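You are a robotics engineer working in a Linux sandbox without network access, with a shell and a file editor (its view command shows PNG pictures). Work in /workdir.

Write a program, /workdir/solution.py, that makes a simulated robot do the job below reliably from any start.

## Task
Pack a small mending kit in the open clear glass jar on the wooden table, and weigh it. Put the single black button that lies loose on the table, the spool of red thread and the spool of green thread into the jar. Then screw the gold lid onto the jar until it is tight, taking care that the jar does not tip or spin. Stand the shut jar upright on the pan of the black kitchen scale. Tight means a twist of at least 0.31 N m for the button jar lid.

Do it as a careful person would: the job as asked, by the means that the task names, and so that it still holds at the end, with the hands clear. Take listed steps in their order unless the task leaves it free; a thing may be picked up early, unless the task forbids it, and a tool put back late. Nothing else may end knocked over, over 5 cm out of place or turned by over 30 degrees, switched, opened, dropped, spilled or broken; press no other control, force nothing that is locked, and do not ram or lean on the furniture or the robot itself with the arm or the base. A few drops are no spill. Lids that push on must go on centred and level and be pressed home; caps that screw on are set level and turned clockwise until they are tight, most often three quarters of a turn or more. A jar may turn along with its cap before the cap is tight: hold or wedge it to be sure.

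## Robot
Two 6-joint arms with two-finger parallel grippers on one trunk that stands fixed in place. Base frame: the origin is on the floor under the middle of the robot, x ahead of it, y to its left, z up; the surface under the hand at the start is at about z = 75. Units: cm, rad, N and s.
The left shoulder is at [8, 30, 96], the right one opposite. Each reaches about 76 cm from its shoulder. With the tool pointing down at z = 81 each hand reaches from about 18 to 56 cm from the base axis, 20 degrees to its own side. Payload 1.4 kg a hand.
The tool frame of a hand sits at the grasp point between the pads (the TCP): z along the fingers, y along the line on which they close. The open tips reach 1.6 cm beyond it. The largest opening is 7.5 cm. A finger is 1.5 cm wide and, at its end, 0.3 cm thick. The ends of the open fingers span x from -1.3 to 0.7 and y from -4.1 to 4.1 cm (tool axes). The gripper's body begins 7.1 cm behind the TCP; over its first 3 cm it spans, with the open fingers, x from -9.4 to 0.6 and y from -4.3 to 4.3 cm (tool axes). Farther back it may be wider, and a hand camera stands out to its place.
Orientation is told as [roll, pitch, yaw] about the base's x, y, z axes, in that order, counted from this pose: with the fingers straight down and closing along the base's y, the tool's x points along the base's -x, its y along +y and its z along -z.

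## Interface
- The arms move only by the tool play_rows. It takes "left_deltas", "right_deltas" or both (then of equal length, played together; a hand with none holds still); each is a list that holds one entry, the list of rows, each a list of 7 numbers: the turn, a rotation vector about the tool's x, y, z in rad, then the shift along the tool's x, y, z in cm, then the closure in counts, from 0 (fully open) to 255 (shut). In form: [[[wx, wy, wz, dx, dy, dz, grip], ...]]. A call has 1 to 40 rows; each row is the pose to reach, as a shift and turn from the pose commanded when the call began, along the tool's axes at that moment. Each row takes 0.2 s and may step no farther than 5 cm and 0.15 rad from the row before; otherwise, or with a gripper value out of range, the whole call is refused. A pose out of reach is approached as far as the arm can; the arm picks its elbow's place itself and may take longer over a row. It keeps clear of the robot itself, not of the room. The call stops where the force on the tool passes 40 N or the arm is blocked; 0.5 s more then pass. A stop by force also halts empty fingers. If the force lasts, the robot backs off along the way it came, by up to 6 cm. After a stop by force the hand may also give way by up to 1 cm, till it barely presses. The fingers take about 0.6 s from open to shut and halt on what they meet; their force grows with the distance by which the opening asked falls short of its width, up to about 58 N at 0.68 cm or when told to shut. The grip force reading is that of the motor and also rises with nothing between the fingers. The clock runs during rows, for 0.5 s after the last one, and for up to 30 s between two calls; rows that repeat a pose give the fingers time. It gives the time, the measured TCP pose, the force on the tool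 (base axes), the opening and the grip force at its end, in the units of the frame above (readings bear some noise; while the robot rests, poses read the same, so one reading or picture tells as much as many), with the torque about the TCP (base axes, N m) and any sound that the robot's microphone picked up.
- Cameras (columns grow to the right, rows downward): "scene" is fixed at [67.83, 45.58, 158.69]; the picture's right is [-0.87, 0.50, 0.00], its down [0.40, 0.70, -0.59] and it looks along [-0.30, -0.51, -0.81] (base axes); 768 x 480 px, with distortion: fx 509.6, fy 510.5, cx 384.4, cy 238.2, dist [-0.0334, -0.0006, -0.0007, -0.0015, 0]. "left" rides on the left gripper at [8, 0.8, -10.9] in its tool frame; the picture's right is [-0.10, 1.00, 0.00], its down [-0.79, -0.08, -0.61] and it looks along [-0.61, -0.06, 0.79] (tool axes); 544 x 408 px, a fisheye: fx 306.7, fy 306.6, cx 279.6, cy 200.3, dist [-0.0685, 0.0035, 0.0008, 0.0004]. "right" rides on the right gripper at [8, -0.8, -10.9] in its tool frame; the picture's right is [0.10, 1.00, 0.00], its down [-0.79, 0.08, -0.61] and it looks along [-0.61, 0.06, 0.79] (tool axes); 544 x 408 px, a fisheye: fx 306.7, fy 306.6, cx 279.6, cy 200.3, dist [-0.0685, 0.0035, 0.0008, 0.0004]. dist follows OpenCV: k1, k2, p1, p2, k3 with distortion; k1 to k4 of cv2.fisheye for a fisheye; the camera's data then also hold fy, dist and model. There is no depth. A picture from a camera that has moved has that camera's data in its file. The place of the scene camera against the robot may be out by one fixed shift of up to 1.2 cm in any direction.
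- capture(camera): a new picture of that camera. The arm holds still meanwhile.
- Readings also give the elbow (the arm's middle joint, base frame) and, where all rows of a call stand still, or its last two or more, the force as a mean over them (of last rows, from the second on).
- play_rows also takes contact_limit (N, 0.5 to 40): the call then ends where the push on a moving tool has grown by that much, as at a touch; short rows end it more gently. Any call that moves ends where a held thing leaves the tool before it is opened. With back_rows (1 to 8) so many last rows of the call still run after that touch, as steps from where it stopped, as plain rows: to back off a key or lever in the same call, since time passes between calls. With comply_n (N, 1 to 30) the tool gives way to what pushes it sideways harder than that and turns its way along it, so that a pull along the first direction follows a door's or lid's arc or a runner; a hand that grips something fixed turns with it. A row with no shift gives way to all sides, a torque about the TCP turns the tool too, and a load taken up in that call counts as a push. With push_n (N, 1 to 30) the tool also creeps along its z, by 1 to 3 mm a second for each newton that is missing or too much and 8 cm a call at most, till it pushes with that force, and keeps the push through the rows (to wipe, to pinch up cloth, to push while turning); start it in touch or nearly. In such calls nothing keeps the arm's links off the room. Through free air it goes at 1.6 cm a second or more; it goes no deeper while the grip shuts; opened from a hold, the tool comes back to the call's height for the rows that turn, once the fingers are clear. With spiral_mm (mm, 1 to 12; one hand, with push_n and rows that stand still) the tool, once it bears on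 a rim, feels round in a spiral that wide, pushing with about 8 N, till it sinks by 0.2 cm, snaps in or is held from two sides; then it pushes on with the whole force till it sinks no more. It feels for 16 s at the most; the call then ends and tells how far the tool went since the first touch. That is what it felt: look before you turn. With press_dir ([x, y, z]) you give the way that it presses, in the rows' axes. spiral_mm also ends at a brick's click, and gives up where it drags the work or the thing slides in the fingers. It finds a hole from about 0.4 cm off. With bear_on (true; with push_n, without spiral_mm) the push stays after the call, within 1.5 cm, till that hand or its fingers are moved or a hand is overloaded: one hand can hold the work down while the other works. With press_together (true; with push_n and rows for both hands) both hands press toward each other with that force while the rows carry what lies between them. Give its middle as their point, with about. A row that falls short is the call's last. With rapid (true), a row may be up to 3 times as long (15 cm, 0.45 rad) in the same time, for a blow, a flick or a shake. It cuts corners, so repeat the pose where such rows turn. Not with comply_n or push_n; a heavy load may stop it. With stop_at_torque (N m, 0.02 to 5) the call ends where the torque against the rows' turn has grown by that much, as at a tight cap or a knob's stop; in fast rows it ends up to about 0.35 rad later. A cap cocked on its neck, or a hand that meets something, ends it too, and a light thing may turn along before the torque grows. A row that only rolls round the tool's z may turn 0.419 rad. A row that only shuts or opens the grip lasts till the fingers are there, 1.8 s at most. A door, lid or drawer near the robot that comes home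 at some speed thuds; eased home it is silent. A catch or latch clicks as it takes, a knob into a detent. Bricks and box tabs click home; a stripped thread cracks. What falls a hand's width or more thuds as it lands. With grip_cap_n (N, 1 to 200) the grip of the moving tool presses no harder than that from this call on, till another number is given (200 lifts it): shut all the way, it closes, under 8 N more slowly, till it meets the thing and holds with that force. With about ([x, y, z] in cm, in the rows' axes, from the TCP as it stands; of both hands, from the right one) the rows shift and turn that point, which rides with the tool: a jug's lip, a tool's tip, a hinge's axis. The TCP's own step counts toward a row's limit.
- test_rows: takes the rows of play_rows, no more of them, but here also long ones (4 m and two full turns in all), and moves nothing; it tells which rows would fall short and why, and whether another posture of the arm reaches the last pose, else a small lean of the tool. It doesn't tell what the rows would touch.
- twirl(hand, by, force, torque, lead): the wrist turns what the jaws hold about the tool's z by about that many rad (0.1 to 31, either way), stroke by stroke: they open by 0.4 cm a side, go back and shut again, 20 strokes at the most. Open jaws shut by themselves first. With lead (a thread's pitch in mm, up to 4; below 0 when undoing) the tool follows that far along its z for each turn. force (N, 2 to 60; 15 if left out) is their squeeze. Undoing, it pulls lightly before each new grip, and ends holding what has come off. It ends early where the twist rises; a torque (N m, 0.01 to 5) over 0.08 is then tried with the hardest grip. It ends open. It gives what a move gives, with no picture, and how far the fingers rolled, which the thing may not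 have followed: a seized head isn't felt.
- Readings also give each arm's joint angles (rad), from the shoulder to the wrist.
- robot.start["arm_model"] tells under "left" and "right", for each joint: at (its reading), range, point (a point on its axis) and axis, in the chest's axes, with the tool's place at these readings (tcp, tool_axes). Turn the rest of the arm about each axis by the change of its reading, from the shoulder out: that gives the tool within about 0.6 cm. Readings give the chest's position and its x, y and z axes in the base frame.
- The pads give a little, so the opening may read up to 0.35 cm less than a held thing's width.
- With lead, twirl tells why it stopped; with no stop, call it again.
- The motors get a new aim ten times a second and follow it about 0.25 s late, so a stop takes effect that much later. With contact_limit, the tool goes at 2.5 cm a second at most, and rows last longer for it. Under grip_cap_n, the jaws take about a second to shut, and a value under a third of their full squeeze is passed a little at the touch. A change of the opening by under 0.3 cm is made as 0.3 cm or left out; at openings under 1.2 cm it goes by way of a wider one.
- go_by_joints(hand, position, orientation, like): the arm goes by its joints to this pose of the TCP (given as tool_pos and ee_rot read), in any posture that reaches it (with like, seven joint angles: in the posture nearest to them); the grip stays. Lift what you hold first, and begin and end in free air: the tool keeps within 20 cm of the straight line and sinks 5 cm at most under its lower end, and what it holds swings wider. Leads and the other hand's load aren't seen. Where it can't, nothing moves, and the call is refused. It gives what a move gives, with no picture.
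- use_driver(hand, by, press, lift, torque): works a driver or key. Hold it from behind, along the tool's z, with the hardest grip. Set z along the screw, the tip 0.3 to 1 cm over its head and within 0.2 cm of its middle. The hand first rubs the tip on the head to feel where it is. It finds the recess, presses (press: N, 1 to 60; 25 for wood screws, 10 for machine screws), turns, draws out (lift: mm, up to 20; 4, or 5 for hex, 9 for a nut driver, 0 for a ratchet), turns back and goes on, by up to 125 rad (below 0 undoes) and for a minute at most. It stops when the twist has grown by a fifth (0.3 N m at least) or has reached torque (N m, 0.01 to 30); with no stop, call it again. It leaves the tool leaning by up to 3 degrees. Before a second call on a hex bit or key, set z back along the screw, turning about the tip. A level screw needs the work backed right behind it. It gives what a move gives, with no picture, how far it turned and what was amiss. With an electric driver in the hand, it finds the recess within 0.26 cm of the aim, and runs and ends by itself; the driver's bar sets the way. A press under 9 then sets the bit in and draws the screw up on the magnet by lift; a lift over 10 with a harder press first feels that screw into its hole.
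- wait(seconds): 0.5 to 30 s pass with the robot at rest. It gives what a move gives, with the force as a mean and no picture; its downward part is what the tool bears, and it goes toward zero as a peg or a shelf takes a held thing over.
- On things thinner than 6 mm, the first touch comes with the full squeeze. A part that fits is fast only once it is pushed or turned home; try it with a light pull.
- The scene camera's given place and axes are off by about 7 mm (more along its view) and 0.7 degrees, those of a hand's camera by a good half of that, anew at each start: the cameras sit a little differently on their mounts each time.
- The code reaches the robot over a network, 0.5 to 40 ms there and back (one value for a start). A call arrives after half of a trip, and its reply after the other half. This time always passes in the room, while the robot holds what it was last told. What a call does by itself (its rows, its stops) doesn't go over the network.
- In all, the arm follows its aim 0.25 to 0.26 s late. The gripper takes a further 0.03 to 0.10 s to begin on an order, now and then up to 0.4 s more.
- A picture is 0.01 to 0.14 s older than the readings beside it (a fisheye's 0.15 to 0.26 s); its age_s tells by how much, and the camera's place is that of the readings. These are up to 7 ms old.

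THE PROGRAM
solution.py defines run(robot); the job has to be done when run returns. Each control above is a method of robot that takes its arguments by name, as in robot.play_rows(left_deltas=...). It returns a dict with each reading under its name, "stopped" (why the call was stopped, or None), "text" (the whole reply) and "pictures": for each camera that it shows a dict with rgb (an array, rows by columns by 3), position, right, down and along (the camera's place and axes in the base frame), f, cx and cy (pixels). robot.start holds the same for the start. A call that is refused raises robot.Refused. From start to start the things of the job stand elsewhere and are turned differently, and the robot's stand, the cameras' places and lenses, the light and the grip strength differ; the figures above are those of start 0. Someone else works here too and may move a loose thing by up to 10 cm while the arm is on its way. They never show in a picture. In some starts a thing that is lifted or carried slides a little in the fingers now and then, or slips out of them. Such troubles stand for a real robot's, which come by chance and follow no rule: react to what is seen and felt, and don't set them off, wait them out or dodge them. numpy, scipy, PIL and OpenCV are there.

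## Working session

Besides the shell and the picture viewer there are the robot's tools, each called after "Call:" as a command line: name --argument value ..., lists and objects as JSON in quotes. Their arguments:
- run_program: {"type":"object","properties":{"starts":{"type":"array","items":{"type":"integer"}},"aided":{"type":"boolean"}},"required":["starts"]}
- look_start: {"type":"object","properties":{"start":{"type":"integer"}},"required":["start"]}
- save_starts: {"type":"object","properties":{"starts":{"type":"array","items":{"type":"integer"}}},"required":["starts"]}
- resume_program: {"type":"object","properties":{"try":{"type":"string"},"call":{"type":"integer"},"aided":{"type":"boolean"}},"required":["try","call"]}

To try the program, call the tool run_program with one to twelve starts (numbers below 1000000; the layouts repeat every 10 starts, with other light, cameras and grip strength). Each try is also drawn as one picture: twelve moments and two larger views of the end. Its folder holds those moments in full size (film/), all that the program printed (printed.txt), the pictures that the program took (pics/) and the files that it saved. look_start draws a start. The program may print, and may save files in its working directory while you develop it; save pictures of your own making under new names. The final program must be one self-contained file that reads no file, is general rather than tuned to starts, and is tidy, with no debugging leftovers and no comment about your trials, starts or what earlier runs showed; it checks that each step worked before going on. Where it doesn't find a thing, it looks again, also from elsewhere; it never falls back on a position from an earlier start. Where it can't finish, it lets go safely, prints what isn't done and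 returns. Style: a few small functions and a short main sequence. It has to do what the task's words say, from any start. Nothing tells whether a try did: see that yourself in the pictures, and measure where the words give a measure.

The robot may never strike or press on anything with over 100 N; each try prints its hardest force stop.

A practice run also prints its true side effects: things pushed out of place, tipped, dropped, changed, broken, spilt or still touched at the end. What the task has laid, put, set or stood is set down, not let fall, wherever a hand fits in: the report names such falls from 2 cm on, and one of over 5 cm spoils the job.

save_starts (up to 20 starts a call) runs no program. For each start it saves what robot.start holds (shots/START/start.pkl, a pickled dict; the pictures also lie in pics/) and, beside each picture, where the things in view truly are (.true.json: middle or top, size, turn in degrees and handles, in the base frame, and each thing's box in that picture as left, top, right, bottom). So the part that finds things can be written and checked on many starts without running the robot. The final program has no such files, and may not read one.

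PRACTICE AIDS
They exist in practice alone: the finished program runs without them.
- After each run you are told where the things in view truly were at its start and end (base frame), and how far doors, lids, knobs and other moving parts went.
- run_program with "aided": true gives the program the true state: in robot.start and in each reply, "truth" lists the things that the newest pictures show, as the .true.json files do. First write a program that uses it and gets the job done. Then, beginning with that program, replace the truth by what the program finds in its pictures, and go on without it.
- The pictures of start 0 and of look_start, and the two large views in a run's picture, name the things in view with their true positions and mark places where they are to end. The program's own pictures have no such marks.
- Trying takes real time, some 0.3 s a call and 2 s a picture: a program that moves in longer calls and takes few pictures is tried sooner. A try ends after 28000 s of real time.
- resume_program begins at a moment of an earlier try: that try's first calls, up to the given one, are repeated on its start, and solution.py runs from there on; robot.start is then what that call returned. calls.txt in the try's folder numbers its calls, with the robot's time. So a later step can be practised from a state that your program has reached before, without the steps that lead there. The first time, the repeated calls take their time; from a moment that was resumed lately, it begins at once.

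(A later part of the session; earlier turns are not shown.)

```bash
cd /workdir && cat src/a_head.py src/b_view.py src/c_find.py
```

```text
"""Packs the button and the two spools into the jar, screws the lid on and stands the jar on the scale.

The arms' readings are off by centimetres and degrees, so every picture from a hand is matched to
the grain of the table as the scene camera sees it. That tells where the hand truly is, and things
are then found in the pictures by their known shapes. Lengths are in cm and angles in degrees.
"""
from contextlib import suppress
from functools import partial

import cv2
import numpy as np
from scipy.optimize import minimize
from scipy.spatial.transform import Rotation

TABLE = 75.0
UP = np.array([0.0, 0.0, 1.0])
RING_RADIUS, RING_HEIGHT = 2.845, 8.2  # the gold collar under the jar's neck
JAR_RADIUS, JAR_HEIGHT = 3.6, 9.8
LID_RADIUS, LID_HEIGHT = 3.05, 1.5
SEATED_HEIGHT, SHUT_HEIGHT = 10.45, 10.15  # of the lid's top: at the start of the thread, and tight
SPOOL_RADIUS, SPOOL_HEIGHT = 1.4, 4.3
SCALE_HEIGHT, PAN_OFFSET = 1.8, 1.8  # the pan's middle lies that far beyond the scale's
TRUNK_FRONT, TRUNK_TOP = 16.3, 85.0
TRAVEL_HEIGHT = 16.0  # over the table; a held thing then clears the jar
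CARRY_FORCE = 30  # N, of the grip on the shut jar
TRIES = 10
TIGHT = 0.5  # N m; 0.31 is asked for, and the readings may be off by 0.1


class Failed(Exception):
    """A step went wrong. Every step can be begun again from where it broke off."""


def expect(condition, complaint):
    if not condition:
        raise Failed(complaint)


def flat(heading):
    """The level unit vector, or vectors, of a heading."""
    angle = np.radians(heading)
    return np.stack([np.cos(angle), np.sin(angle), 0 * angle], -1)


def circle(count):
    return flat(np.arange(count) * 360 / count)


def unit(vectors):
    return vectors / np.linalg.norm(vectors, axis=-1, keepdims=True)


def turn(vector):
    return Rotation.from_rotvec(vector).as_matrix()


def grid(centre, reach, step):
    """Points on a level square about the centre."""
    ticks = np.arange(-reach, reach + 1e-6, step)
    return centre + np.stack(np.meshgrid(ticks, ticks, [0.0], indexing="ij"), -1)[:, :, 0]


def blur(image, sigma):
    return cv2.GaussianBlur(image, (0, 0), sigma)


def ramp(value, zero, one):
    return np.clip((value - zero) / (one - zero), 0, 1)


# ---------------------------------------------------------------- pictures

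class View:
    """A picture and its camera. Colours are brightness, warmth and greenness, counted from the wood's."""

    def __init__(self, picture, position=None, axes=None):
        self.picture = picture
        self.position = np.array(picture["position"], float) if position is None else position
        self.axes = camera_axes(picture) if axes is None else axes
        red, green, blue = blur(np.log(picture["rgb"].astype(np.float32) + 4), 0.6).transpose(2, 0, 1)
        self.image = np.dstack([(red + green + blue) / 3, red - blue, green - (red + blue) / 2])
        table = self.colours(grid(np.array([40.0, 0.0, TABLE]), 24, 0.5)).reshape(-1, 3)
        table = table[(table[:, 0] > 3.4) & (table[:, 1] > 0.25)]
        self.image -= np.median(table, 0) if len(table) > 50 else np.array([4.9, 0.65, 0.07], np.float32)
        wood = (abs(blur(self.image, 0.8)) < [0.6, 0.22, 0.07]).all(-1).astype(np.float32)
        self.wood = np.dstack([self.image[..., 0], cv2.erode(wood, np.ones((5, 5)), borderValue=0)])

    def hide(self, parts):
        """Blanks what lies behind these convex parts, each given by points on it."""
        hidden = np.zeros(self.image.shape[:2], np.uint8)
        for points in parts:
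            pixels = project(self.picture, (points - self.position) @ self.axes)
            cv2.fillConvexPoly(hidden, cv2.convexHull(pixels.astype(np.int32)), 1)
        self.image[cv2.dilate(hidden, np.ones((5, 5))) > 0] = np.nan

    def colours(self, points, image=None):
        """What the picture shows at these points; NaN outside it."""
        pixels = project(self.picture, (points - self.position) @ self.axes).astype(np.float32)
        pixels = pixels.reshape(len(points), -1, 2)
        found = cv2.remap(self.image if image is None else image, pixels, None, cv2.INTER_LINEAR,
                          borderValue=(np.nan,) * 3)
        return found.reshape(points.shape[:-1] + (-1,))

    def grain(self, points):
        """The wood's fine pattern on a grid of table points, and where bare wood is seen."""
        seen = np.nan_to_num(self.colours(points, self.wood))
        bare = (seen[..., 1] > 0.99).astype(np.float32)

        def smooth(values, sigma):
            return blur(values * bare, sigma) / (blur(bare, sigma) + 1e-6)

        band = smooth(seen[..., 0], 1) - smooth(seen[..., 0], 4)
        return bare * band / np.sqrt(smooth(band ** 2, 8) + 0.005 ** 2), bare

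    def register(self, scenes):
        """Moves this camera till its grain lies on that of the scene camera's pictures; tells whether that worked."""
        middle = self.position + self.axes[:, 2] * 20 * np.sqrt(1 + self.axes[2, 2])
        middle[2] = TABLE
        points = grid(middle, 24, 0.3)
        fit = cv2.matchTemplate(np.pad(joint_grain(scenes, points)[0], 28), self.grain(points)[0], cv2.TM_CCORR)
        self.position = self.position + 0.3 * np.append(np.array(np.unravel_index(fit.argmax(), fit.shape)) - 28, 0)
        for step in (0.5, 0.28, 0.16):
            points = grid(middle, 24, step)
            wanted, known = joint_grain(scenes, points)
            for _ in range(10):
                seen, bare = self.grain(points)
                both = cv2.erode(bare * known, np.ones((3, 3)))
                use = both > 0
                if use.sum() * step ** 2 < 100:
                    return False
                weight = 1 / (0.15 + blur((seen - wanted) ** 2 * both, 3) / (blur(both, 3) + 1e-6))[use] ** 2
                rays = points[use] - self.position
                slope = np.stack(np.gradient((seen + wanted) / 2, step), -1)[use]
                slope = np.column_stack([slope, -(slope * rays[:, :2]).sum(1) / rays[:, 2]])
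                jacobian = np.hstack([slope, np.cross(rays, slope)])
                normal = (jacobian.T * weight) @ jacobian + np.diag([10] * 3 + [4000] * 3)
                change = 1.5 * np.linalg.solve(normal, jacobian.T @ (weight * (seen - wanted)[use]))
                self.position, self.axes = self.position + change[:3], turn(change[3:]) @ self.axes
        self.match = np.corrcoef(seen[use], wanted[use])[0, 1]  # dev
        return np.corrcoef(seen[use], wanted[use])[0, 1] > 0.55


def joint_grain(views, points):
    """The grain from several pictures, in each of which the arms hide another part of it."""
    grain, count = np.sum([view.grain(points) for view in views], 0)
    return grain / np.maximum(count, 1), np.minimum(count, 1)


def camera_axes(picture):
    return Rotation.from_matrix(np.column_stack([picture[key] for key in ("right", "down", "along")])).as_matrix()


def project(picture, points):
    """The pixels of points that are given in the camera's own axes."""
    k, across = picture["dist"], points[..., :2]
    if picture["model"] == "fisheye":
        radius = np.linalg.norm(across, axis=-1, keepdims=True) + 1e-9
        angle = np.arctan2(radius, points[..., 2:])
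        across = across / radius * angle * np.polyval([k[3], k[2], k[1], k[0], 1], angle ** 2)
    else:
        across = across / np.maximum(points[..., 2:], 1e-3)
        square = np.minimum((across ** 2).sum(-1, keepdims=True), 2)
        skew = np.array([k[3], k[2]])
        across = across * (np.polyval([k[4], k[1], k[0], 1], square) + 2 * (across @ skew)[..., None]) + square * skew
    return across * [picture["f"], picture["fy"]] + [picture["cx"], picture["cy"]]


def camera_mount(pictures, mount, axes):
    """Where a hand's camera truly sits in the tool frame, from the open fingertips in its pictures."""
    tips = np.array([[0.58, -3.88, 1.1], [0.58, 3.88, 1.1]])
    light = np.max([picture["rgb"].mean(-1) for picture in pictures], 0)
    seen = []
    for column, row in np.round(project(pictures[0], (tips - mount) @ axes)).astype(int):
        patch = cv2.resize(light[row - 25:row + 45, column - 30:column + 30], None, fx=5, fy=5,
                           interpolation=cv2.INTER_CUBIC)
        dark = (patch < np.percentile(patch, [5, 60]).mean()).astype(np.uint8)
        _, labels, stats, _ = cv2.connectedComponentsWithStats(dark)
        rows, columns = np.nonzero(labels == 1 + stats[1:, cv2.CC_STAT_AREA].argmax())
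        end = rows < rows.min() + 25
        seen.append([column - 30.4 + columns[end].mean() / 5, row - 25.4 + rows[end].mean() / 5])
    fit = minimize(lambda place: ((project(pictures[0], (tips - place) @ axes) - seen) ** 2).sum(), mount)
    trace("mount", fit.x - mount, fit.fun)  # dev
    return fit.x if fit.fun < 16 and np.linalg.norm(fit.x - mount) < 2.2 else mount


# ---------------------------------------------------------------- finding things
# A score tells for each of many places, from 0 to 1, how much the thing seems to be there.

def contrast(colours):
    return np.linalg.norm(colours * [1, 1, 4], axis=-1)


def mean(values):
    """The mean over a thing's sample points; those outside the picture count as nothing."""
    return np.nan_to_num(values).reshape(len(values), -1).mean(1)


def around(view, places, radius, count=24):
    return view.colours(places[:, None] + radius * circle(count))


def on_cylinder(view, places, axes, lengths, radius, angles):
    """The colours on a cylinder about each place, at lengths along its axis and angles round from the camera's side."""
    side = unit(np.cross(axes, view.position - places))
    frame = np.stack([np.broadcast_to(axes, side.shape), side, np.cross(side, axes)], 1)
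    points = [(length, radius * np.sin(angle), radius * np.cos(angle)) for length in lengths for angle in np.radians(angles)]
    return view.colours(places[:, None] + np.array(points) @ frame)


def closed(values):
    """The mean over the weaker half of an outline, so that an open one counts little."""
    return np.sort(np.nan_to_num(values), axis=1)[:, :values.shape[1] // 2].mean(1)


def neutral(colours):
    """How surely a colour is white, grey or black."""
    return ramp(abs(colours[..., 1] + 0.3), 0.38, 0.22) * ramp(abs(colours[..., 2] + 0.05), 0.16, 0.08)


def white(colours):
    return neutral(colours) * ramp(colours[..., 0], -0.7, -0.3)


def gold(colours):
    """How surely a colour is gold, or its glare."""
    return np.maximum(ramp(colours[..., 2], 0.0, 0.05) * ramp(colours[..., 1], -0.3, -0.1), ramp(colours[..., 0], 0.15, 0.3))


def red_thread(colours):
    return ramp(colours[..., 2], -0.15, -0.3) * ramp(colours[..., 1], 0.3, 0.6)


def green_thread(colours):
    return ramp(colours[..., 2], 0.18, 0.32) * ramp(colours[..., 1], -0.7, -0.5)


def button_score(view, places, _heading):
    core, inside, outside = (around(view, places, radius, 16) for radius in (0.4, 0.8, 1.4))
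    step = outside - inside
    edge = np.tanh(step[..., 0] + step[..., 1]).clip(0) * ramp(outside[..., 0], -1.0, -0.6)
    return closed(edge) * mean(neutral(core) * ramp(core[..., 0], 0.1, -0.2))


def pixel_size(view, places):
    return np.linalg.norm(view.position - places.mean(0)) / view.picture["f"]


def ring_score(view, places, _heading):
    width = max(0.3, 2.5 * pixel_size(view, places))
    inner, ring, outer = (around(view, places, RING_RADIUS + shift, 48) for shift in (-width, 0, width))
    ridge = contrast(ring - (inner + outer) / 2) - contrast(inner - outer) / 2
    return mean(np.tanh(ridge / 0.35).clip(-0.2) * ramp(np.maximum(inner, outer)[..., 0], -1.1, -0.7))


def lid_score(view, places, _heading):
    width = max(0.3, 1.8 * pixel_size(view, places))
    core, inside, outside = (around(view, places, LID_RADIUS - 0.05 + shift, 48) for shift in (-width - 0.6, -width, width))
    edge = np.tanh((contrast(inside - outside) - contrast(inside - core)) / 0.4).clip(0)
    return mean(gold(core)) * (closed(edge) + mean(edge)) / 2


def rim_score(view, places, axis):
    """Sharper than lid_score, for a lid seen from near by: the edges of its top and of its side."""
    sight = places.mean(0) - view.position
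    level = sight - (sight @ axis) * axis
    ways = unit(np.cross(axis, circle(64)))
    away = ways @ unit(level) + LID_RADIUS / np.linalg.norm(level)
    arcs = np.vstack([ways[(away < 0) | (sight @ axis < -2)] * (LID_RADIUS - 0.03),
                      ways[away < 0] * LID_RADIUS - LID_HEIGHT * axis])
    ends = ways[(away < 0) != np.roll(away < 0, 1)] * LID_RADIUS
    sides = np.vstack([ends - depth * axis for depth in np.linspace(0.2, LID_HEIGHT - 0.2, 7)])
    along = np.vstack([np.cross(axis, arcs), np.broadcast_to(axis, sides.shape)])
    pixel = unit(np.cross(along, sight)) * pixel_size(view, places)
    one, other = (view.colours(places[:, None] + np.vstack([arcs, sides]) + side * pixel) for side in (-1, 1))
    return mean(np.tanh(contrast(one - other) / 0.5))


def hollow_score(view, places, _heading):
    """How much a lid seems to lie on its back: the far edge of its floor then shows inside it."""
    floor, wall = (on_cylinder(view, places, UP, [length], radius, np.arange(120, 241, 10))
                   for length, radius in ((-1.35, 2.4), (-0.8, 2.8)))
    return mean(np.tanh(contrast(floor - wall) / 0.5))


def spool_score(thread, view, places, heading):
    """The spool is upright if the heading is None, and else lies along it."""
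    axis = UP if heading is None else flat(heading)
    at = partial(on_cylinder, view, places, np.outer(np.sign((view.position - places) @ axis + 1e-9), axis))
    alone = 1 - mean(thread(np.hstack([at((-1.2, 0, 1.2), 1.65, (-90, 90)), at([-2.5], 1.4, [0])])))
    if heading is None:
        face, past = (at([2.13], radius, np.arange(0, 360, 22.5)) for radius in (1.05, 1.65))
        edge = mean(np.tanh(contrast(face - past) / 0.5) * white(face))
        return alone * np.sqrt(mean(thread(at((-1.5, -0.7, 0.1), 1.2, (-40, 0, 40))))) * (0.15 + 0.85 * edge)
    band = mean(thread(at(np.linspace(-1.4, 1.2, 5), 1.2, (-50, 0, 50))))
    rims, beyond = at((-2.0, 2.0), 1.4, (-45, 0, 45)), at([-2.9], 1.4, (-30, 0, 30))
    return alone * band ** 3 * mean(1 - thread(rims)) * (0.6 + 0.4 * mean(white(rims))) * (1 - 0.6 * mean(white(beyond)))


def fallen_score(view, places, heading):
    """The shut jar lies on its side with the lid toward the heading; the place is the lid's middle."""
    axis, arc, band = flat(heading), np.arange(-75, 76, 15), np.linspace(-0.5, 0.5, 5)
    at = partial(on_cylinder, view, places, axis)
    knurls = at(band[::2], LID_RADIUS, arc)
    inside, outside = (np.hstack([at([0.75 + shift], LID_RADIUS, arc), at(band, LID_RADIUS + shift, (-90, 90))])
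                       for shift in (-0.25, 0.25))
    lid = mean(gold(knurls) * ramp(knurls[..., 0], 0.1, -0.3)) * mean(np.tanh(contrast(inside - outside) / 0.5))
    spools = on_cylinder(view, places - 1.7 * UP, axis, np.arange(-8.5, -1.5, 0.5), 0.9, (-90, 0, 90))
    red, green = (ramp(mean(thread(spools)), 0, 0.4) ** 0.3 for thread in (red_thread, green_thread))
    return np.sqrt(lid) * (1 + red) * (1 + green) / 4


def scale_score(view, places, heading):
    """The place is the middle of the scale's top; the heading leads from its display to its pan."""
    def at(points):
        return view.colours(places[:, None] + np.array(points) @ flat(np.array([heading, heading + 90])))

    def outline(length, width):
        return at([(a * length, b) for a in (-1, 1) for b in (-6, -4, 4, 6)]
                  + [(a, b * width) for a in (-8, -4, 0, 4, 8) for b in (-1, 1)])

    inside, outside = outline(10.4, 7.9), outline(11.8, 9.3)
    before, display, behind = (at([(a, b) for b in (-2.4, -1.8, 1.8, 2.4)])[..., 0] for a in (-10.4, -8.6, -6.2))
    edge = mean(neutral(inside) * np.tanh((outside - inside)[..., 1] / 0.4).clip(0))
    return edge * (0.6 + 0.4 * mean(ramp(display - np.maximum(before, behind), 0.05, 0.25)))


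def rate(score, view, places, pose):
    places = places.reshape(-1, 3)
    return np.concatenate([score(view, part, pose) for part in np.array_split(places, 1 + len(places) // 4000)])


def pinpoint(score, view, place, reach=0.5, axis=UP):
    """The best score near a place at any height, and where it is: a round thing's size tells its distance."""
    sight = unit(place - view.position)
    side = unit(np.cross(sight, view.axes[:, 1]))
    for step, count in ((0.08, int(reach / 0.08)), (0.03, 3), (0.01, 3)):
        ticks = np.arange(-count, count + 1) * step
        shifts = np.stack(np.meshgrid(ticks, ticks, 3 * ticks[abs(ticks) < 0.2 + reach / 3]), -1).reshape(-1, 3)
        places = place + shifts @ [side, np.cross(sight, side), sight]
        scores = rate(score, view, places, axis)
        place = places[scores.argmax()]
    return scores.max(), place


class Thing:
    """Something to look for. Its poses are pairs of a heading and the height of its place over the table."""

    def __init__(self, name, score, least, step, poses, width, height):
        self.name, self.score, self.least, self.step, self.poses = name, score, least, step, poses
        self.width, self.height, self.place, self.heading = width, height, None, None
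        self.taken, self.missed = False, []  # whether it has been gripped since it was found; the axes of failed grasps

    def best(self, view, centre, reach):
        """The best score near the centre, with its place and heading."""
        found = []
        for heading, height in self.poses:
            places = grid(np.append(centre[:2], TABLE + height), reach, self.step).reshape(-1, 3)
            scores = rate(self.score, view, places, heading)
            found += [(scores[index], places[index], heading) for index in scores.argsort()[-4:]]
        found = sorted(found, key=lambda entry: -entry[0])[:6]
        return max((self.refine(view, place, heading) for _, place, heading in found), key=lambda entry: entry[0])

    def refine(self, view, place, heading):
        for step in self.step * np.array([1 / 3, 1 / 9, 1 / 27]):
            places = grid(place, 3 * step, step).reshape(-1, 3)
            headings = [None] if heading is None else heading + np.array([0, -1, 1]) * 15 * step / self.step
            scores = np.array([self.score(view, places, other) for other in headings])
            row, column = np.unravel_index(scores.argmax(), scores.shape)
            place, heading = places[column], headings[row]
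        return scores.max(), place, heading

    def find(self, views, reach, centre=None):
        """Looks for the thing where it last was, or about the centre; notes its place and tells whether it was seen."""
        centre = self.place if centre is None else centre
        score, place, heading = max((self.best(view, centre, reach) for view in views), key=lambda entry: entry[0])
        trace("find", self.name, score, place, heading, reach)  # dev
        if score >= self.least:
            self.place, self.heading = place, heading
        return score >= self.least


def spool(colour, thread):
    poses = [(None, SPOOL_HEIGHT / 2)] + [(heading, SPOOL_RADIUS) for heading in np.arange(0.0, 180, 30)]
    return Thing(f"the spool of {colour} thread", partial(spool_score, thread), 0.45, 0.5, poses, 2 * SPOOL_RADIUS, SPOOL_HEIGHT)
```

```bash
cd /workdir && cat src/d_shape.py src/e_hand.py src/f_desk.py
```

```text
# ---------------------------------------------------------------- the hands

def block(xs, ys, zs):
    return np.stack(np.meshgrid(*(np.linspace(low, high, 2 + int(high - low)) for low, high in (xs, ys, zs))), -1).reshape(-1, 3)


def gripper_parts(width):
    """Points on the two fingers, on their rail and on the camera, in the tool frame."""
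    finger = []
    for z in np.linspace(1.6, -6, 12):
        back = np.interp(z, [-5.1, -4.3, -2.9, -0.8, 1.6], [-9.4, -7, -5, -3, -0.8])
        finger.append(block((back, 0.7), (width / 2, width / 2 + min(2.4, 0.8 - 0.32 * z)), (z, z)))
    finger = np.vstack(finger)
    return finger, finger * [1, -1, 1], block((-9.4, 0.3), (-4.6, 4.6), (-10, -6)), block((7, 9.8), (-2, 2), (-12.8, -10))


def aim(heading, tilt):
    """Tool axes that close level and lean the fingers from straight down toward the heading.

    The camera is then under the hand; with the heading turned round and a tilt below 0 it is on top.
    """
    return Rotation.from_euler("ZY", [heading, 180 - tilt], degrees=True).as_matrix()



def lean(axes):
    """The heading and the tilt of tool axes that close level."""
    heading = np.arctan2(-axes[0, 1], axes[1, 1])
    return np.degrees([heading, np.arctan2(axes[:2, 2] @ [np.cos(heading), np.sin(heading)], -axes[2, 2])])

def gap(pose, goal):
    """The shift and the turn (rad) that lead from one pose, a place and its axes, to another."""
    return np.append(goal[0] - pose[0], Rotation.from_matrix(goal[1] @ pose[1].T).as_rotvec())


def shifted(pose, change):
    return pose[0] + change[:3], turn(change[3:]) @ pose[1]


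def raised(pose, rise):
    return pose[0] + rise * UP, pose[1]


def backed(pose, distance):
    return pose[0] - distance * pose[1][:, 2], pose[1]


def overhead(pose, height=TRAVEL_HEIGHT):
    """The pose, raised to that height over the table if it is lower."""
    return raised(pose, max(0, TABLE + height - pose[0][2]))


class Hand:
    """An arm that learns from its pictures how far its readings are off."""

    def __init__(self, robot, side, reading):
        self.robot, self.side, self.reading = robot, side, reading
        self.model = {key: np.array(value) for key, value in robot.start["arm_model"][side].items()}
        self.chest = np.array(robot.start["chest position"])
        self.shoulder = self.chest + self.model["point"][0]
        picture, (position, axes) = robot.start["pictures"][side], self.read()
        self.mount, self.camera = (picture["position"] - position) @ axes, axes.T @ camera_axes(picture)
        self.offsets, self.doubt = np.zeros(13), np.diag([0.05] * 7 + [2.5, 2.5, 1.0] + [0.015] * 3) ** 2
        self.seen_at, self.grip = self.value("joint angles"), 0
        self.load = self.held = self.taken_at = None  # a thing, its place in the tool frame, the pose of the grasp

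    def value(self, name):
        return np.array(self.reading[f"{self.side}_{name}"])

    def read(self):
        return self.value("tool_pos"), Rotation.from_euler("xyz", self.value("ee_rot")).as_matrix() @ aim(0, 0)

    def pose(self):
        return shifted(self.read(), self.chain(self.value("joint angles"))[1] @ self.offsets)

    def on_side(self, x, y, z, heading, tilt):
        """A pose that is given for the left hand, on this hand's side."""
        sign = 1 if self.side == "left" else -1
        return np.array([x, sign * y, z], float), aim(sign * heading, tilt)

    def bearing(self, place):
        """The heading from the shoulder to a place."""
        x, y, _ = place - self.shoulder
        return np.degrees(np.arctan2(y, x))

    def chain(self, angles):
        """The tool's pose at these joint angles, and how it changes with each joint and with the map."""
        rotation, origin, lines = np.eye(3), self.chest, []
        for point, axis, angle in zip(self.model["point"], self.model["axis"], angles - self.model["at"]):
            point, axis = origin + rotation @ point, rotation @ axis
            step = turn(axis * angle)
            rotation, origin = step @ rotation, point + step @ (origin - point)
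            lines.append((point, axis))
        tcp, (points, axes) = origin + rotation @ self.model["tcp"], np.array(lines).transpose(1, 0, 2)
        jacobian = np.vstack([np.hstack([np.cross(axes, tcp - points), axes]), np.eye(6)]).T
        return (tcp, rotation @ self.model["tool_axes"].T), jacobian

    def solve(self, goal):
        """What the readings will be at the goal, and by how much (rad) the joints then clear their ends."""
        angles, (low, high) = self.model["at"], self.model["range"].T
        weights = np.array([1, 1, 1, 20, 20, 20])
        for _ in range(25):
            pose, jacobian = self.chain(angles)
            error, slope = jacobian @ self.offsets, jacobian[:, :7] * weights[:, None]
            miss = gap(shifted(pose, error), goal) * weights
            if np.linalg.norm(miss) < 0.05:
                return shifted(goal, -error), np.minimum(angles - low, high - angles)[high > low].min()
            step = np.linalg.solve(slope.T @ slope + 4 * np.eye(7), slope.T @ miss)
            angles = np.clip(angles + step / max(1, 2 * abs(step).max()), low, high)
        return shifted(goal, -error), -1

    def row(self, goal, start=None):
        """The turn and the shift to the goal, in the tool's axes."""
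        pose = self.read() if start is None else self.solve(start)[0]
        change = gap(pose, self.solve(goal)[0])
        return np.append(change[3:] @ pose[1], change[:3] @ pose[1])

    def deltas(self, rows):
        return {f"{self.side}_deltas": [[[*map(float, row), self.grip] for row in rows]]}

    def reaches(self, goals):
        """Tells whether the arm can go through these poses, with some room to spare."""
        if any(self.solve(goal)[1] < 0.08 for goal in goals):
            return False
        nearer = [self.row(shifted(goal, np.array([-0.7, 0, -0.7, 0, 0, 0]))) for goal in goals]
        return "fall short" not in self.robot.test_rows(**self.deltas(nearer))["text"]

    def play(self, rows, **options):
        self.reading.update(self.robot.play_rows(**self.deltas(rows), **options))
        expect(not self.reading["stopped"], f"the {self.side} hand stopped ({self.reading['stopped']})")

    def move(self, goal, speed=20.0, start=None):
        """Goes straight to the goal, easing in and out.

        From a given start it goes by dead reckoning, so that no force builds up against what it touches.
        """
        row = self.row(goal, start)
        count = int(np.ceil(1.6 * max(np.linalg.norm(row[3:]) / (0.2 * speed), np.linalg.norm(row[:3]) / 0.145, 0.01)))
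        parts = (1 - np.cos(np.linspace(0, np.pi, min(count, 39) + 1)[1:])) / 2
        self.play(np.outer([*parts, 1], row))

    def miss(self, goal):
        return np.linalg.norm(gap(self.pose(), goal) * [1, 1, 1, 11, 11, 11])

    def settle(self, goal, within=0.25, speed=10.0):
        """Goes to the goal and makes up for the joints' lag."""
        for _ in range(5):
            if self.miss(goal) > within:
                self.move(goal, speed)
        expect(self.miss(goal) < within + 0.6, f"the {self.side} hand fell short of its goal")

    def travel(self, goal):
        """Goes up, across and down to the goal; by way of an easy pose if the straight way is out of reach."""
        if np.linalg.norm(gap(self.pose(), goal)[:2]) > 3:
            self.move(overhead(self.pose()), 15)
            self.move(overhead(goal))
            if self.miss(overhead(goal)) > 4:
                self.move(self.on_side(34, 20, 95, -15, 15))
                self.move(overhead(goal))
        self.settle(goal, 1.2, 15)

    def park(self):
        self.travel(self.on_side(24, 37, 99, 10, 15))

    def touch_down(self, height):
        """Sinks in short steps till the hand, or what it holds, rests on something; the TCP's height is then about this."""
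        stalls = 0
        while stalls < (2 if self.pose()[0][2] < height + 0.5 else 6):
            before = self.pose()
            expect(before[0][2] > height - 1.5, "there is nothing under the hand")
            self.move(raised(before, -0.3), 3)
            stalls = stalls + 1 if before[0][2] - self.pose()[0][2] < 0.1 else 0
        trace("touch", self.side, self.pose()[0][2] - height, stalls, self.value("force"))  # dev
        expect(self.pose()[0][2] < height + 1.2, "something is in the hand's way")

    def open(self, width=7.5):
        self.grip, self.load = int(np.clip(255 * (1 - width / 7.5), 0, 255)), None
        self.play(np.zeros((3, 6)))

    def let_go(self, width=7.5):
        self.open(width)
        self.move(backed(self.pose(), 6), 8)

    def shut(self, thing, force=200):
        self.grip, self.load = 255, thing
        self.play(np.zeros((6, 6)), grip_cap_n=force)
        trace("shut", self.side, self.value("gripper_width"), self.value("finger_force"))  # dev
        self.taken_at = self.pose()
        self.note(thing.place)
        if not self.holds():
            self.let_go(thing.width + 1.5)
            raise Failed(f"the fingers missed {thing.name}")
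        thing.taken, thing.missed = True, []

    def holds(self):
        return self.load is not None and -0.7 < self.value("gripper_width") - self.load.width < 0.4

    def note(self, place):
        """Notes that the thing between the fingers is at this place."""
        position, axes = self.pose()
        self.held = (place - position) @ axes

    def load_place(self):
        position, axes = self.pose()
        return position + axes @ self.held

    def bringing(self, place, axes):
        """The pose with these axes in which the held thing is at that place."""
        return place - axes @ self.held, axes

    def look(self, scenes=None, picture=None):
        """Takes a picture and, if the scene camera's are given, learns from it where the hand is."""
        position, axes = self.pose()
        picture = picture or self.robot.capture(camera=self.side)["pictures"][self.side]
        view = View(picture, position + axes @ self.mount, axes @ self.camera)
        view.hide([position + part @ axes.T for part in gripper_parts(self.value("gripper_width"))[:3]])
        if scenes and view.register(scenes):
            axes = view.axes @ self.camera.T
            trace("match", view.match)  # dev
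            self.learn(gap(self.pose(), (view.position - axes @ self.mount, axes)))
        else:
            trace("unregistered", self.side, getattr(view, "match", 0)) if scenes else 0  # dev
            view.position, view.axes = position + axes @ self.mount, axes @ self.camera
        return view

    def learn(self, error):
        """A step of a Kalman filter for the offsets of the joints and the map, from the error of the pose or the place."""
        angles, count = self.value("joint angles"), len(error)
        jacobian, way = self.chain(angles)[1][:count], np.linalg.norm(angles - self.seen_at)
        trace("fix", self.side, error * [1, 1, 1, 57, 57, 57][:count], way)  # dev
        self.doubt += np.diag([0] * 7 + [0.2] * 3 + [0.005] * 3) ** 2 * (0.1 + way)
        noise = np.diag(([0.03] * 3 + [0.002] * 3)[:count]) ** 2
        gain = self.doubt @ jacobian.T @ np.linalg.inv(jacobian @ self.doubt @ jacobian.T + noise)
        self.offsets = self.offsets + gain @ error
        self.doubt, self.seen_at = self.doubt - gain @ jacobian @ self.doubt, angles



# ---------------------------------------------------------------- the table

class Desk:
    """The robot and the things of the job, with what is known of their places."""

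    def __init__(self, robot):
        self.robot, reading = robot, dict(robot.start)
        self.left, self.right = Hand(robot, "left", reading), Hand(robot, "right", reading)
        self.button = Thing("the button", button_score, 0.38, 0.35, [(None, 0.2)], 2.2, 0.4)
        self.red, self.green = spool("red", red_thread), spool("green", green_thread)
        self.jar = Thing("the jar", ring_score, 0.25, 0.25, [(None, RING_HEIGHT)], 2 * JAR_RADIUS, JAR_HEIGHT)
        self.lid = Thing("the lid", lid_score, 0.28, 0.35, [(None, LID_HEIGHT - 0.05)], 2 * LID_RADIUS, LID_HEIGHT)
        self.shut_jar = Thing("the shut jar", lid_score, 0.42, 0.35,
                              [(None, SHUT_HEIGHT), (None, SHUT_HEIGHT + SCALE_HEIGHT)], 2 * LID_RADIUS, SHUT_HEIGHT)
        self.scale = Thing("the scale", scale_score, 0.42, 1.2,
                           [(heading, SCALE_HEIGHT) for heading in np.arange(0.0, 360, 15)], 22.0, SCALE_HEIGHT)
        self.loose, self.scenes, self.turned = [self.button, self.red, self.green, self.jar, self.lid], [], 0

    def picture(self):
        return View(self.robot.capture(camera="scene")["pictures"]["scene"])

    def tour(self, hand):
        """The hand's views from two places that overlook its side of the table."""
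        views = []
        for pose in ((28, 13, 96, -10, -6), (48, 14, 95, -20, 18)):
            hand.travel(hand.on_side(*pose))
            hand.play(np.zeros((1, 6)))
            views.append(hand.look(self.scenes))
        return views

    def survey(self):
        """Maps the table, finds out how the hands' cameras sit, and looks for everything."""
        self.left.park()
        self.right.park()
        self.scenes, views = [View(self.robot.start["pictures"]["scene"]), self.picture()], []
        for hand in (self.left, self.right):
            self.left.park()
            views += self.tour(hand)
            self.scenes.append(self.picture())
            pictures = [self.robot.start["pictures"][hand.side]] + [view.picture for view in views[-2:]]
            hand.mount = camera_mount(pictures, hand.mount, hand.camera)
            hand.look(self.scenes, views[-1].picture)
        for thing in self.loose:
            expect(thing.find(views + self.scenes[1:], 32, np.array([40.0, -6.0])) or self.search(thing), f"{thing.name} is not to be seen")
        expect(self.scale.find(self.scenes[1:], 32, np.array([55.0, 0.0])) or self.search(self.scale), "the scale is not to be seen")
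        self.scale.poses = [(self.scale.heading + swing, SCALE_HEIGHT) for swing in range(-45, 46, 15)]  # an arm will hide its display

    def search(self, thing):
        """Looks all over the table for a thing, with the scene camera and the empty hands."""
        views = []
        if self.right.load is self.jar:
            self.right.let_go()
        for hand, other in ((self.right, self.left), (self.left, self.right)):
            other.park()
            if hand is self.right or not hand.holds():
                views += self.tour(hand)
                hand.park()
        views.append(self.picture())
        self.track(views, thing)
        return thing.find(views, 42, np.array([50.0, -4.0]))

    def confirm(self, thing, view):
        """Makes sure that a thing is still about where it was; if not, finds it and fails."""
        before = thing.place
        expect(thing.find([view], 2.5) or thing.find([view], 12) or self.search(thing), f"{thing.name} is not to be seen")
        expect(np.linalg.norm((thing.place - before)[:2]) < 2, f"{thing.name} keeps moving")

    def track(self, views, but):
        """Follows the things that stand in the way, in case they have been moved."""
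        for thing in self.loose:
            if thing.height > 2 and thing.place is not None and thing not in (but, self.right.load):
                thing.find(views, 1.5) or thing.find(views, 11)

    def clearance(self, pose, width, but):
        """How far the gripper in this pose keeps from the trunk, the other hand and the things on the table."""
        points = pose[0] + np.vstack(gripper_parts(width)) @ pose[1].T
        posts = [(thing.place, thing.width / 2 + (0.3 if thing.heading is None else 1.2), thing.height)
                 for thing in self.loose if thing not in (but, self.right.load, self.left.load)]
        if self.right.load is self.jar:
            position, axes = self.right.pose()
            posts += [(position, 4.5, 10), (position - 10 * axes[:, 2], 5, 25), (position + axes @ self.right.mount, 2, 22)]
        gaps = [np.maximum(np.linalg.norm((points - place)[:, :2], axis=1) - radius, points[:, 2] - TABLE - height)
                for place, radius, height in posts]
        return np.min(gaps + [np.maximum(points[:, 0] - TRUNK_FRONT, points[:, 2] - TRUNK_TOP)])

    def choose(self, hand, options, width, but):
        """Of options, each a cost and the poses of a way down, the cheapest that is clear and within reach."""
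        rooms = [min(self.clearance(pose, width, but) for pose in poses) for _, poses in options]
        rated = [(cost + 2 * max(0, 2 - room), poses) for (cost, poses), room in zip(options, rooms) if room > 0]
        for cost, poses in sorted(rated, key=lambda entry: entry[0]):
            if hand.reaches([overhead(poses[0]), *poses]):
                trace("choose", cost, lean(poses[-1][1]))  # dev
                return poses
        raise Failed(f"there is no room to get at {but.name}")
```

```bash
cd /workdir && cat src/g_job.py; cat x0.py x1.py x2.py; cat ed.py
```

```text
# ---------------------------------------------------------------- picking up

def grasp_of(desk, thing):
    """How a thing is taken: opening, force, tilts (the best first), rise and depth.

    The point that lies by the rise over the thing's place goes that deep along the tool's z.
    """
    if thing is desk.lid:
        return 7.5, 45, [45], 0.05, 0.4
    if thing is desk.shut_jar:
        return 7.5, CARRY_FORCE, [70], -0.45, 0.0
    if thing.score is fallen_score:
        return 7.5, 6, [30, 38], 0.0, 0.0
    if thing is desk.button:
        return 4.2, 25, [15, 25, 5, 35, -5, -15, 45], 0.15, 1.3
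    if thing.heading is None:
        return 4.8, 25, [20, 10, 30, 0, -10, 40], 1.15, 1.3
    return 4.8, 25, [0, 10, -10, 20], 0.0, 0.9


def behind_trunk(hand, pose):
    """How far the hand's camera is behind the trunk's front, which then hides part of the table."""
    return max(0, TRUNK_FRONT - (pose[0] + pose[1] @ hand.mount)[0])


def plan_pick(desk, hand, thing):
    """The poses from which to look at a thing and in which to grasp it."""
    opening, _, tilts, rise, depth = grasp_of(desk, thing)
    options = []
    for swing in range(-110, 111, 10):
        heading = hand.bearing(thing.place) + swing
        if thing.heading is not None and abs((heading - thing.heading + 90) % 180 - 90) > 5:
            continue
        for tilt in tilts:
            grasp = backed((thing.place + rise * UP, aim(heading, tilt)), depth)
            if thing is desk.button:  # leaning fingers reach the table with their rear corners only
                grasp = grasp[0] + max(0, tilt - 15) / 45 * flat(heading), grasp[1]
            for slant in {min(tilt, 20), min(tilt, 45)}:
                view = thing.place + max(8, 13 - thing.height) * UP, aim(heading, slant)
                view = view[0] + behind_trunk(hand, view) * flat(0), view[1]
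                cost = abs(swing) / 70 + abs(tilt - tilts[0]) / 30 + max(0, slant - 20) / 20
                cost += sum(ramp(np.trace(axes.T @ grasp[1]), 2.8, 3) for axes in thing.missed)
                options.append((cost, [view, raised(grasp, 3), grasp]))
    return desk.choose(hand, options, opening, thing)


def sight_lid(hand, grasp, place):
    """Corrects a hand that leans too far to see the table, by its view of the lid, from short of the grasp."""
    hand.settle(raised(backed(grasp, 2), 1.5), 0.4)
    score, seen = pinpoint(rim_score, hand.look(), place, 1.4)
    trace("sight", score, place - seen)  # dev
    expect(score > 0.38, "the lid is not where it was")
    hand.learn(place - seen)


def pick(desk, hand, thing):
    """Comes over a thing, finds it again and lifts it."""
    opening, force, *_ = grasp_of(desk, thing)
    hand.travel(plan_pick(desk, hand, thing)[0])
    hand.open()
    view = hand.look(desk.scenes)
    desk.track([view], thing)
    desk.confirm(thing, view)
    if thing.score is lid_score:
        thing.place = np.append(pinpoint(rim_score, view, thing.place, 0.4)[1][:2], thing.place[2])
    grasp, before = plan_pick(desk, hand, thing)[-1], thing.place
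    thing.missed.append(grasp[1])
    if thing.score is lid_score:
        hand.settle(raised(grasp, 5), 1)
        sight_lid(hand, grasp, thing.place)
    else:
        hand.open(opening)
        hand.settle(raised(grasp, 3), 0.3)
        if not behind_trunk(hand, grasp):
            expect(thing.find([hand.look(desk.scenes)], 1) or thing is desk.button, f"{thing.name} is not where it was")
            grasp = grasp[0] + (thing.place - before), grasp[1]
    if thing is desk.button:
        hand.settle(raised(grasp, 0.7), speed=6)
        hand.touch_down(grasp[0][2])
    else:
        hand.settle(grasp, speed=6)
    hand.shut(thing, force)
    hand.move(raised(hand.pose(), 2), 6)


# ---------------------------------------------------------------- filling the jar

def plan_release(desk, hand):
    """The poses from which to look at the jar and in which the held thing is in its mouth, the fingers just clear."""
    jar, options, held, tilt = desk.jar, [], hand.held, lean(hand.taken_at[1])[1]
    if hand.load.heading is not None:  # a lying spool goes in end first
        held, tilt = held - flat(lean(hand.taken_at[1])[0]) @ hand.taken_at[1], tilt + 60
    for swing in range(-60, 61, 20):
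        heading = hand.bearing(jar.place) + swing
        for other in tilt + np.arange(-20, 41, 10):
            axes = aim(heading, other)
            height = TABLE + JAR_HEIGHT + 0.4 - (gripper_parts(3)[0] @ axes[2]).min()
            release = np.append((jar.place - axes @ held)[:2], height), axes
            view = overhead((jar.place - 2 * flat(heading), aim(heading, np.clip(other, 10, 22))))
            options.append((abs(swing) / 70 + abs(other - tilt) / 15, [view, release]))
    return desk.choose(hand, options, 4, jar)


def release_in_jar(desk, hand):
    thing = hand.load
    hand.travel(plan_release(desk, hand)[0])
    desk.confirm(desk.jar, hand.look(desk.scenes))
    release, before = plan_release(desk, hand)[1], desk.jar.place
    hand.settle(raised(release, 4), 0.3)
    if thing.heading is None:
        score, place = pinpoint(ring_score, hand.look(desk.scenes), before, 0.5)
        trace("mouth", score, place - before)  # dev
        expect(score > desk.jar.least, "the jar is not where it was")
        release = release[0] + (place - before) * [1, 1, 0], release[1]
    hand.settle(release, speed=5)
    hand.open(thing.width + 1)
    hand.move(raised(release, 4), 10)


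def seen_in_jar(desk, thing):
    hand, jar = desk.right, desk.jar
    heading = hand.bearing(jar.place)
    hand.travel(overhead((jar.place - 2 * flat(heading), aim(heading, 18)), TRAVEL_HEIGHT + 2))
    hand.open()
    view = hand.look(desk.scenes)
    desk.confirm(jar, view)
    if thing is desk.button:
        return rate(button_score, view, grid(jar.place + (0.7 - RING_HEIGHT) * UP, 2.4, 0.15), None).max() > 0.2
    greenness = view.colours(jar.place + block((-2.5, 2.5), (-2.5, 2.5), (-7.5, 0))[None])[..., 2]
    trace("greenness", np.nanpercentile(greenness, [1, 3, 50, 97, 99]))  # dev
    return mean(greenness < -0.11 if thing is desk.red else greenness > 0.18)[0] > 0.007


def put_in(desk, thing):
    hand = desk.right
    if not thing.taken:
        pick(desk, hand, thing)
    if hand.holds():
        release_in_jar(desk, hand)
    if not seen_in_jar(desk, thing):
        trace("inside", thing.name, 0)  # dev
        if not desk.search(thing):
            print(f"I can't see {thing.name}, neither in the jar nor beside it.")
        elif np.linalg.norm((thing.place - desk.jar.place)[:2]) > JAR_RADIUS:
            thing.taken = False
            raise Failed(f"{thing.name} lies beside the jar")
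    desk.loose.remove(thing)


# ---------------------------------------------------------------- shutting the jar

def side_grip(hand, ring, short=0.7, rise=0.0):
    """The pose that holds the jar from the side, low and with the camera on top, so that the lid stays free."""
    heading = hand.bearing(ring) + 70
    return ring - short * flat(heading) + (rise - 3) * UP, aim(heading + 180, -53)


def facing(desk):
    """The heading in which the left hand faces the right one across the jar."""
    return desk.right.bearing(desk.jar.place) - 110


def sight_ring(desk, scenes=None):
    score, place = pinpoint(ring_score, desk.right.look(scenes), desk.jar.place)
    trace("ring", score, place)  # dev
    expect(score > desk.jar.least, "the jar is not where it was")
    desk.jar.place = place
    desk.right.note(place)


def hold_jar(desk):
    """Takes hold of the jar, and moves it if both hands can't work well where it stands."""
    hand, jar = desk.right, desk.jar
    hand.open()
    hand.travel(side_grip(hand, jar.place, 5, TRAVEL_HEIGHT - 5))
    desk.confirm(jar, hand.look(desk.scenes))
    hand.settle(side_grip(hand, jar.place, 7, 1), 0.5)
    for short, within in ((5, 0.3), (3, 0.2), (0.7, 0.2)):
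        sight_ring(desk, desk.scenes)
        hand.settle(side_grip(hand, jar.place, short), within, 5)
    hand.shut(jar)
    spots = jar.place * UP + block((35, 46), (-11, 5), (0, 0))
    if desk.left.load is None:
        spots = spots[np.linalg.norm((spots - desk.lid.place)[:, :2], axis=1) > 11]
    spot = spots[np.linalg.norm(spots - jar.place, axis=1).argmin()]
    if np.linalg.norm(spot - jar.place) > 2.5:
        goal = side_grip(hand, spot)
        hand.settle(raised(hand.pose(), 2.2), 0.5, 5)
        hand.settle(raised(goal, 2.2), 0.5, 8)
        hand.settle(raised(goal, 0.7), speed=4)
        hand.touch_down(goal[0][2])
        jar.place = hand.load_place()
        hand.open()
        hand.settle(side_grip(hand, jar.place))
        hand.shut(jar)


def see_lid(desk, expected, reach, pitches=(0,)):
    """Looks at the lid over the held jar: the middle of its top, and by which of the pitches its far edge is raised."""
    view, hinge = desk.right.look(), flat(facing(desk) - 90)
    fits = [(*pinpoint(rim_score, view, expected, reach, turn(np.radians(pitch) * hinge) @ UP), pitch) for pitch in pitches]
    score, place, pitch = max(fits, key=lambda fit: fit[0])
    trace("lid", score, (place - seat_of(desk)) @ aim(facing(desk), 180), pitch, SPY.lid())  # dev
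    expect(score > 0.35, "the lid is not to be seen over the jar")
    return place, pitch


def seat_of(desk):
    return desk.right.load_place() + (SEATED_HEIGHT - RING_HEIGHT) * UP


def lid_is_seated(desk):
    """Tells whether the lid has sunk over the neck; on the rim it lies 0.9 cm higher."""
    desk.shut_jar.place = see_lid(desk, seat_of(desk), 1.0)[0]
    return desk.shut_jar.place[2] < seat_of(desk)[2] + 0.45


def take_jar_and_lid(desk):
    """Gets the jar into the right hand and the lid into the left; the lid first if it lies near the jar."""
    left, right = desk.left, desk.right
    if desk.lid.taken and not left.holds():
        if left.load:
            left.let_go()
        expect(desk.search(desk.lid), "the lid fell and is not to be seen")
        desk.lid.taken = False
    if not left.holds() and desk.lid.place[1] < desk.jar.place[1] + 10:
        if right.load:
            right.let_go()
        right.park()
        pick(desk, left, desk.lid)
    if not right.holds():
        if left.holds():
            left.travel(left.on_side(36, 25, 88, -25, 45))
        hold_jar(desk)
    if not left.holds():
        pick(desk, left, desk.lid)


def set_lid(desk):
    """Hooks the lid's near edge over the neck, so that it centres itself, and lowers it level."""
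    take_jar_and_lid(desk)
    left, heading, tilt = desk.left, facing(desk), 45

    def pose(rise, forward, pitch):
        return left.bringing(seat_of(desk) + rise * UP + forward * flat(heading), aim(heading, tilt + pitch))

    left.settle(overhead(left.pose(), 13.5), 1, 6)
    left.settle(pose(3.4, -6, 6), 1, 12)
    sight_ring(desk)
    for rise, reach, pitches in ((2.8, 1.2, range(0, 21, 4)), (2.1, 0.4, range(6, 19))):
        left.settle(pose(rise, -0.9, 12), speed=5)
        place, pitch = see_lid(desk, left.load_place(), reach, pitches)
        left.note(place)
        tilt = lean(left.pose()[1])[1] - pitch
    way = [pose(*step) for step in ((0.65, -0.9, 12), (0.45, 0.1, 10), (0.3, 0.45, 7), (-0.1, 0.3, 1), (-0.4, 0.2, -1))]
    for start, goal in zip([left.pose()] + way, way):
        left.move(goal, 2, start)
    expect(lid_is_seated(desk), "the lid does not go onto the neck")
    left.open()
    desk.loose.remove(desk.lid)


def screw(desk):
    """Turns the lid clockwise, stroke by stroke, till the twist between the two hands is enough."""
    left, lid = desk.left, desk.shut_jar

    def grip(swing):
        return lid.place - (0.45 + (28 - swing) / 150) * UP, aim(facing(desk) + swing, 70)

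    def twist():
        return (left.reading["left_torque"][2] - left.reading["right_torque"][2]) / 2

    def stroke():
        left.settle(grip(28), speed=8)
        idle, swing = twist(), 28
        left.shut(lid)
        while swing > -26:
            step = 8 if twist() - idle < 0.25 else 4
            left.move(grip(swing - step), 8, grip(swing))
            swing, desk.turned = swing - step, desk.turned + step
            trace("twist", desk.turned, idle, left.reading["left_torque"][2], left.reading["right_torque"][2], left.value("force"))  # dev
            expect(left.holds(), "the fingers slid off the lid")
            if twist() - idle > TIGHT:
                left.play(np.zeros((2, 6)))
                if twist() - idle > TIGHT - 0.05:
                    return True
        return False

    left.open()
    sight_lid(left, grip(0), lid.place)
    tight = False
    while not tight:
        expect(desk.turned < 800, "the lid does not get tight")
        tight = stroke()
        left.open()
        expect(desk.right.holds() and lid_is_seated(desk), "the lid has come off the neck")
    expect(desk.turned > 120, "the lid jammed on its thread")
    left.settle(grip(28), speed=8)
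    left.shut(lid, CARRY_FORCE)


# ---------------------------------------------------------------- weighing

def pan_of(desk):
    """The middle of the scale's pan, as it was last seen."""
    desk.scale.find([desk.picture()], 12)
    return desk.scale.place + PAN_OFFSET * flat(desk.scale.heading)


def stand_on_pan(desk, hand):
    pan = pan_of(desk)
    heading = hand.bearing(pan)
    goal = hand.bringing(pan + SHUT_HEIGHT * UP, aim(heading, 70))
    beyond = np.linalg.norm((hand.solve(goal)[0][0] - hand.shoulder)[:2]) - 70.5
    goal = goal[0] - np.clip(beyond, 0, 3) * flat(heading), goal[1]
    hand.settle(overhead(hand.pose(), goal[0][2] - TABLE + 1), 0.5, 4)
    for share in (1 / 5, 1 / 4, 1 / 3, 1 / 2, 1):
        between = shifted(hand.pose(), share * gap(hand.pose(), goal))
        hand.move(raised(between, goal[0][2] + 1.3 - between[0][2]), 7)
        trace("carry", hand.pose()[0][2] - goal[0][2], SPY.lid())  # dev
    expect(np.linalg.norm(pan_of(desk) - pan) < 1.5, "the scale keeps moving")
    hand.settle(raised(goal, 1), 0.8, 5)
    hand.touch_down(goal[0][2])
    desk.shut_jar.place = hand.load_place()


def stand_up(desk):
    """Raises the fallen jar by its lid, which is held so lightly that it swivels between the pads."""
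    jar = Thing("the fallen jar", fallen_score, 0.27, 0.9, [(heading, JAR_RADIUS) for heading in np.arange(0.0, 360, 20)],
                2 * LID_RADIUS, 2 * JAR_RADIUS)
    expect(desk.search(jar), "the jar is not to be seen")
    jar.poses, hand = [(jar.heading, JAR_RADIUS)], desk.left
    try:
        plan_pick(desk, hand, jar)
    except Failed:
        hand = desk.right
    pick(desk, hand, jar)
    edge = jar.place - (SHUT_HEIGHT - LID_HEIGHT / 2) * flat(jar.heading) - JAR_RADIUS * UP
    for angle in np.radians([30, 50, 70, 90]):
        hand.move(hand.bringing(edge + turn(angle * flat(jar.heading - 90)) @ (jar.place - edge), hand.taken_at[1]), 5)
        trace("raise", np.degrees(angle), hand.value("gripper_width"), hand.value("force"), SPY.lid())  # dev
    hand.let_go()
    hand.park()
    expect(desk.shut_jar.find([desk.picture()], 8, edge) or desk.search(desk.shut_jar), "the jar does not stand")


def weigh(desk):
    hand, jar = desk.left, desk.shut_jar
    for other in (desk.right, hand):
        if other.load not in (None, jar):
            other.let_go()
    desk.right.park()
    desk.loose = []
    if not jar.taken:
        pick(desk, hand, jar)
    if hand.holds():
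        stand_on_pan(desk, hand)
    if hand.load:
        hand.let_go()
        hand.move(raised(backed(hand.pose(), 12), 1), 12)
    hand.park()
    jar.taken = False
    pan = pan_of(desk)
    if rate(lid_score, desk.picture(), grid(pan + SHUT_HEIGHT * UP, 4.5, 0.1), None).max() < jar.least:
        if not desk.search(jar):
            stand_up(desk)
        expect(np.linalg.norm((jar.place - pan)[:2]) < 5, "the jar is off the pan")


def withdraw(desk):
    """Sets down what a hand still carries, where it was taken from, and gets both hands clear."""
    for hand in (desk.left, desk.right):
        with suppress(Failed, desk.robot.Refused):
            if hand.holds() and hand.miss(hand.taken_at) > 2:
                hand.travel(raised(hand.taken_at, 1))
                hand.touch_down(hand.taken_at[0][2])
        with suppress(Failed, desk.robot.Refused):
            if hand.load:
                hand.let_go()
            hand.park()


def attempt(robot, step):
    """Tries a step till it works; gives the reason if it never does."""
    for _ in range(TRIES):
        try:
            step()
            return None
        except (Failed, robot.Refused) as error:
            reason = str(error)
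            trace("FAILED", reason)  # dev
    return reason


def run(robot):
    desk = Desk(robot)
    steps = [("find the things", desk.survey),
             *((f"put {thing.name} into the jar", partial(put_in, desk, thing)) for thing in (desk.button, desk.red, desk.green)),
             ("set the lid on the jar", partial(set_lid, desk)),
             ("screw it tight", partial(screw, desk)),
             ("stand the jar on the scale", partial(weigh, desk))]
    for index, (_, step) in enumerate(steps):
        trace("STEP", steps[index][0])  # dev
        reason = attempt(robot, step)
        if reason:
            print(f"Stopped: {reason}. Not done: {'; '.join(name for name, _ in steps[index:])}.")
            break
    withdraw(desk)

# rehearsal of lost things: lets each listed thing go once, in mid-move
DROP = {"the spool of red thread": 2, "the lid": 2, "the shut jar": 2}
_play = Hand.play
def play(self, rows, **o):
    name = self.load.name if self.load else None
    if name in DROP and self.holds() and np.linalg.norm(np.array(rows)[-1][3:]) > 4:
        DROP[name] -= 1
        if DROP[name] <= 0:
            del DROP[name]; k = len(rows) // 2
            wide = int(max(0, 255 * (1 - (self.load.width + 1) / 7.5)))
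            R = [[*map(float, r), 255 if i < k else wide] for i, r in enumerate(rows)][:k + 3]
            self.robot.play_rows(**{self.side + "_deltas": [R]})
            _play(self, np.zeros((5, 6))); trace("DROPPED", name, self.pose()[0])
            raise Failed("slip")
    _play(self, rows, **o)
Hand.play = play

# rehearsal: the shut jar is pushed over before it is weighed
def topple(desk, phi, where=None):
    hand, jar = desk.left, desk.shut_jar
    desk.right.let_go(); desk.right.park(); desk.loose = []
    if where is not None:
        goal = hand.bringing(np.append(where, jar.place[2]), aim(hand.bearing(np.append(where, 80)), 70))
        hand.settle(raised(hand.pose(), 1.5), 0.5); hand.settle(raised(goal, 1.5), 0.5); hand.touch_down(goal[0][2]); jar.place = hand.load_place()
    hand.let_go()
    axes = aim(hand.bearing(jar.place), 30)
    start = jar.place - 7.5 * flat(phi) + 0.1 * UP, axes
    hand.move(overhead(hand.pose())); hand.move(overhead(start)); hand.open(0); hand.settle(start)
    hand.move((start[0] + 12 * flat(phi), axes), 10); hand.move(overhead(hand.pose())); hand.open()
    desk.robot.wait(seconds=3)
    jar.taken = True
    trace("TOPPLED", phi, where, SPY.lid())
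_weigh, ONCE = weigh, []
def weigh(desk):
    if not ONCE:
        ONCE.append(1)
        rng = np.random.default_rng(int(abs(desk.robot.start["pictures"]["scene"]["position"][0]) * 1000))
        topple(desk, rng.uniform(0, 360), np.array([rng.uniform(38, desk.scale.place[0] - 20), rng.uniform(-2, 12)]))
    _weigh(desk)
def sub(f,a,b,n=1):
    f='/workdir/src/'+{'a':'a_head','b':'b_view','c':'c_find','d':'d_shape','e':'e_hand','f':'f_desk','g':'g_job'}[f]+'.py'
    s=open(f).read(); assert s.count(a)>=1,(f,a); open(f,'w').write(s.replace(a,b) if n==0 else s.replace(a,b,n))
def between(f,a,b,new):
    f='/workdir/src/'+{'a':'a_head','b':'b_view','c':'c_find','d':'d_shape','e':'e_hand','f':'f_desk','g':'g_job'}[f]+'.py'
    s=open(f).read(); i=s.index(a); j=s.index(b,i); open(f,'w').write(s[:i]+new+s[j:])
```

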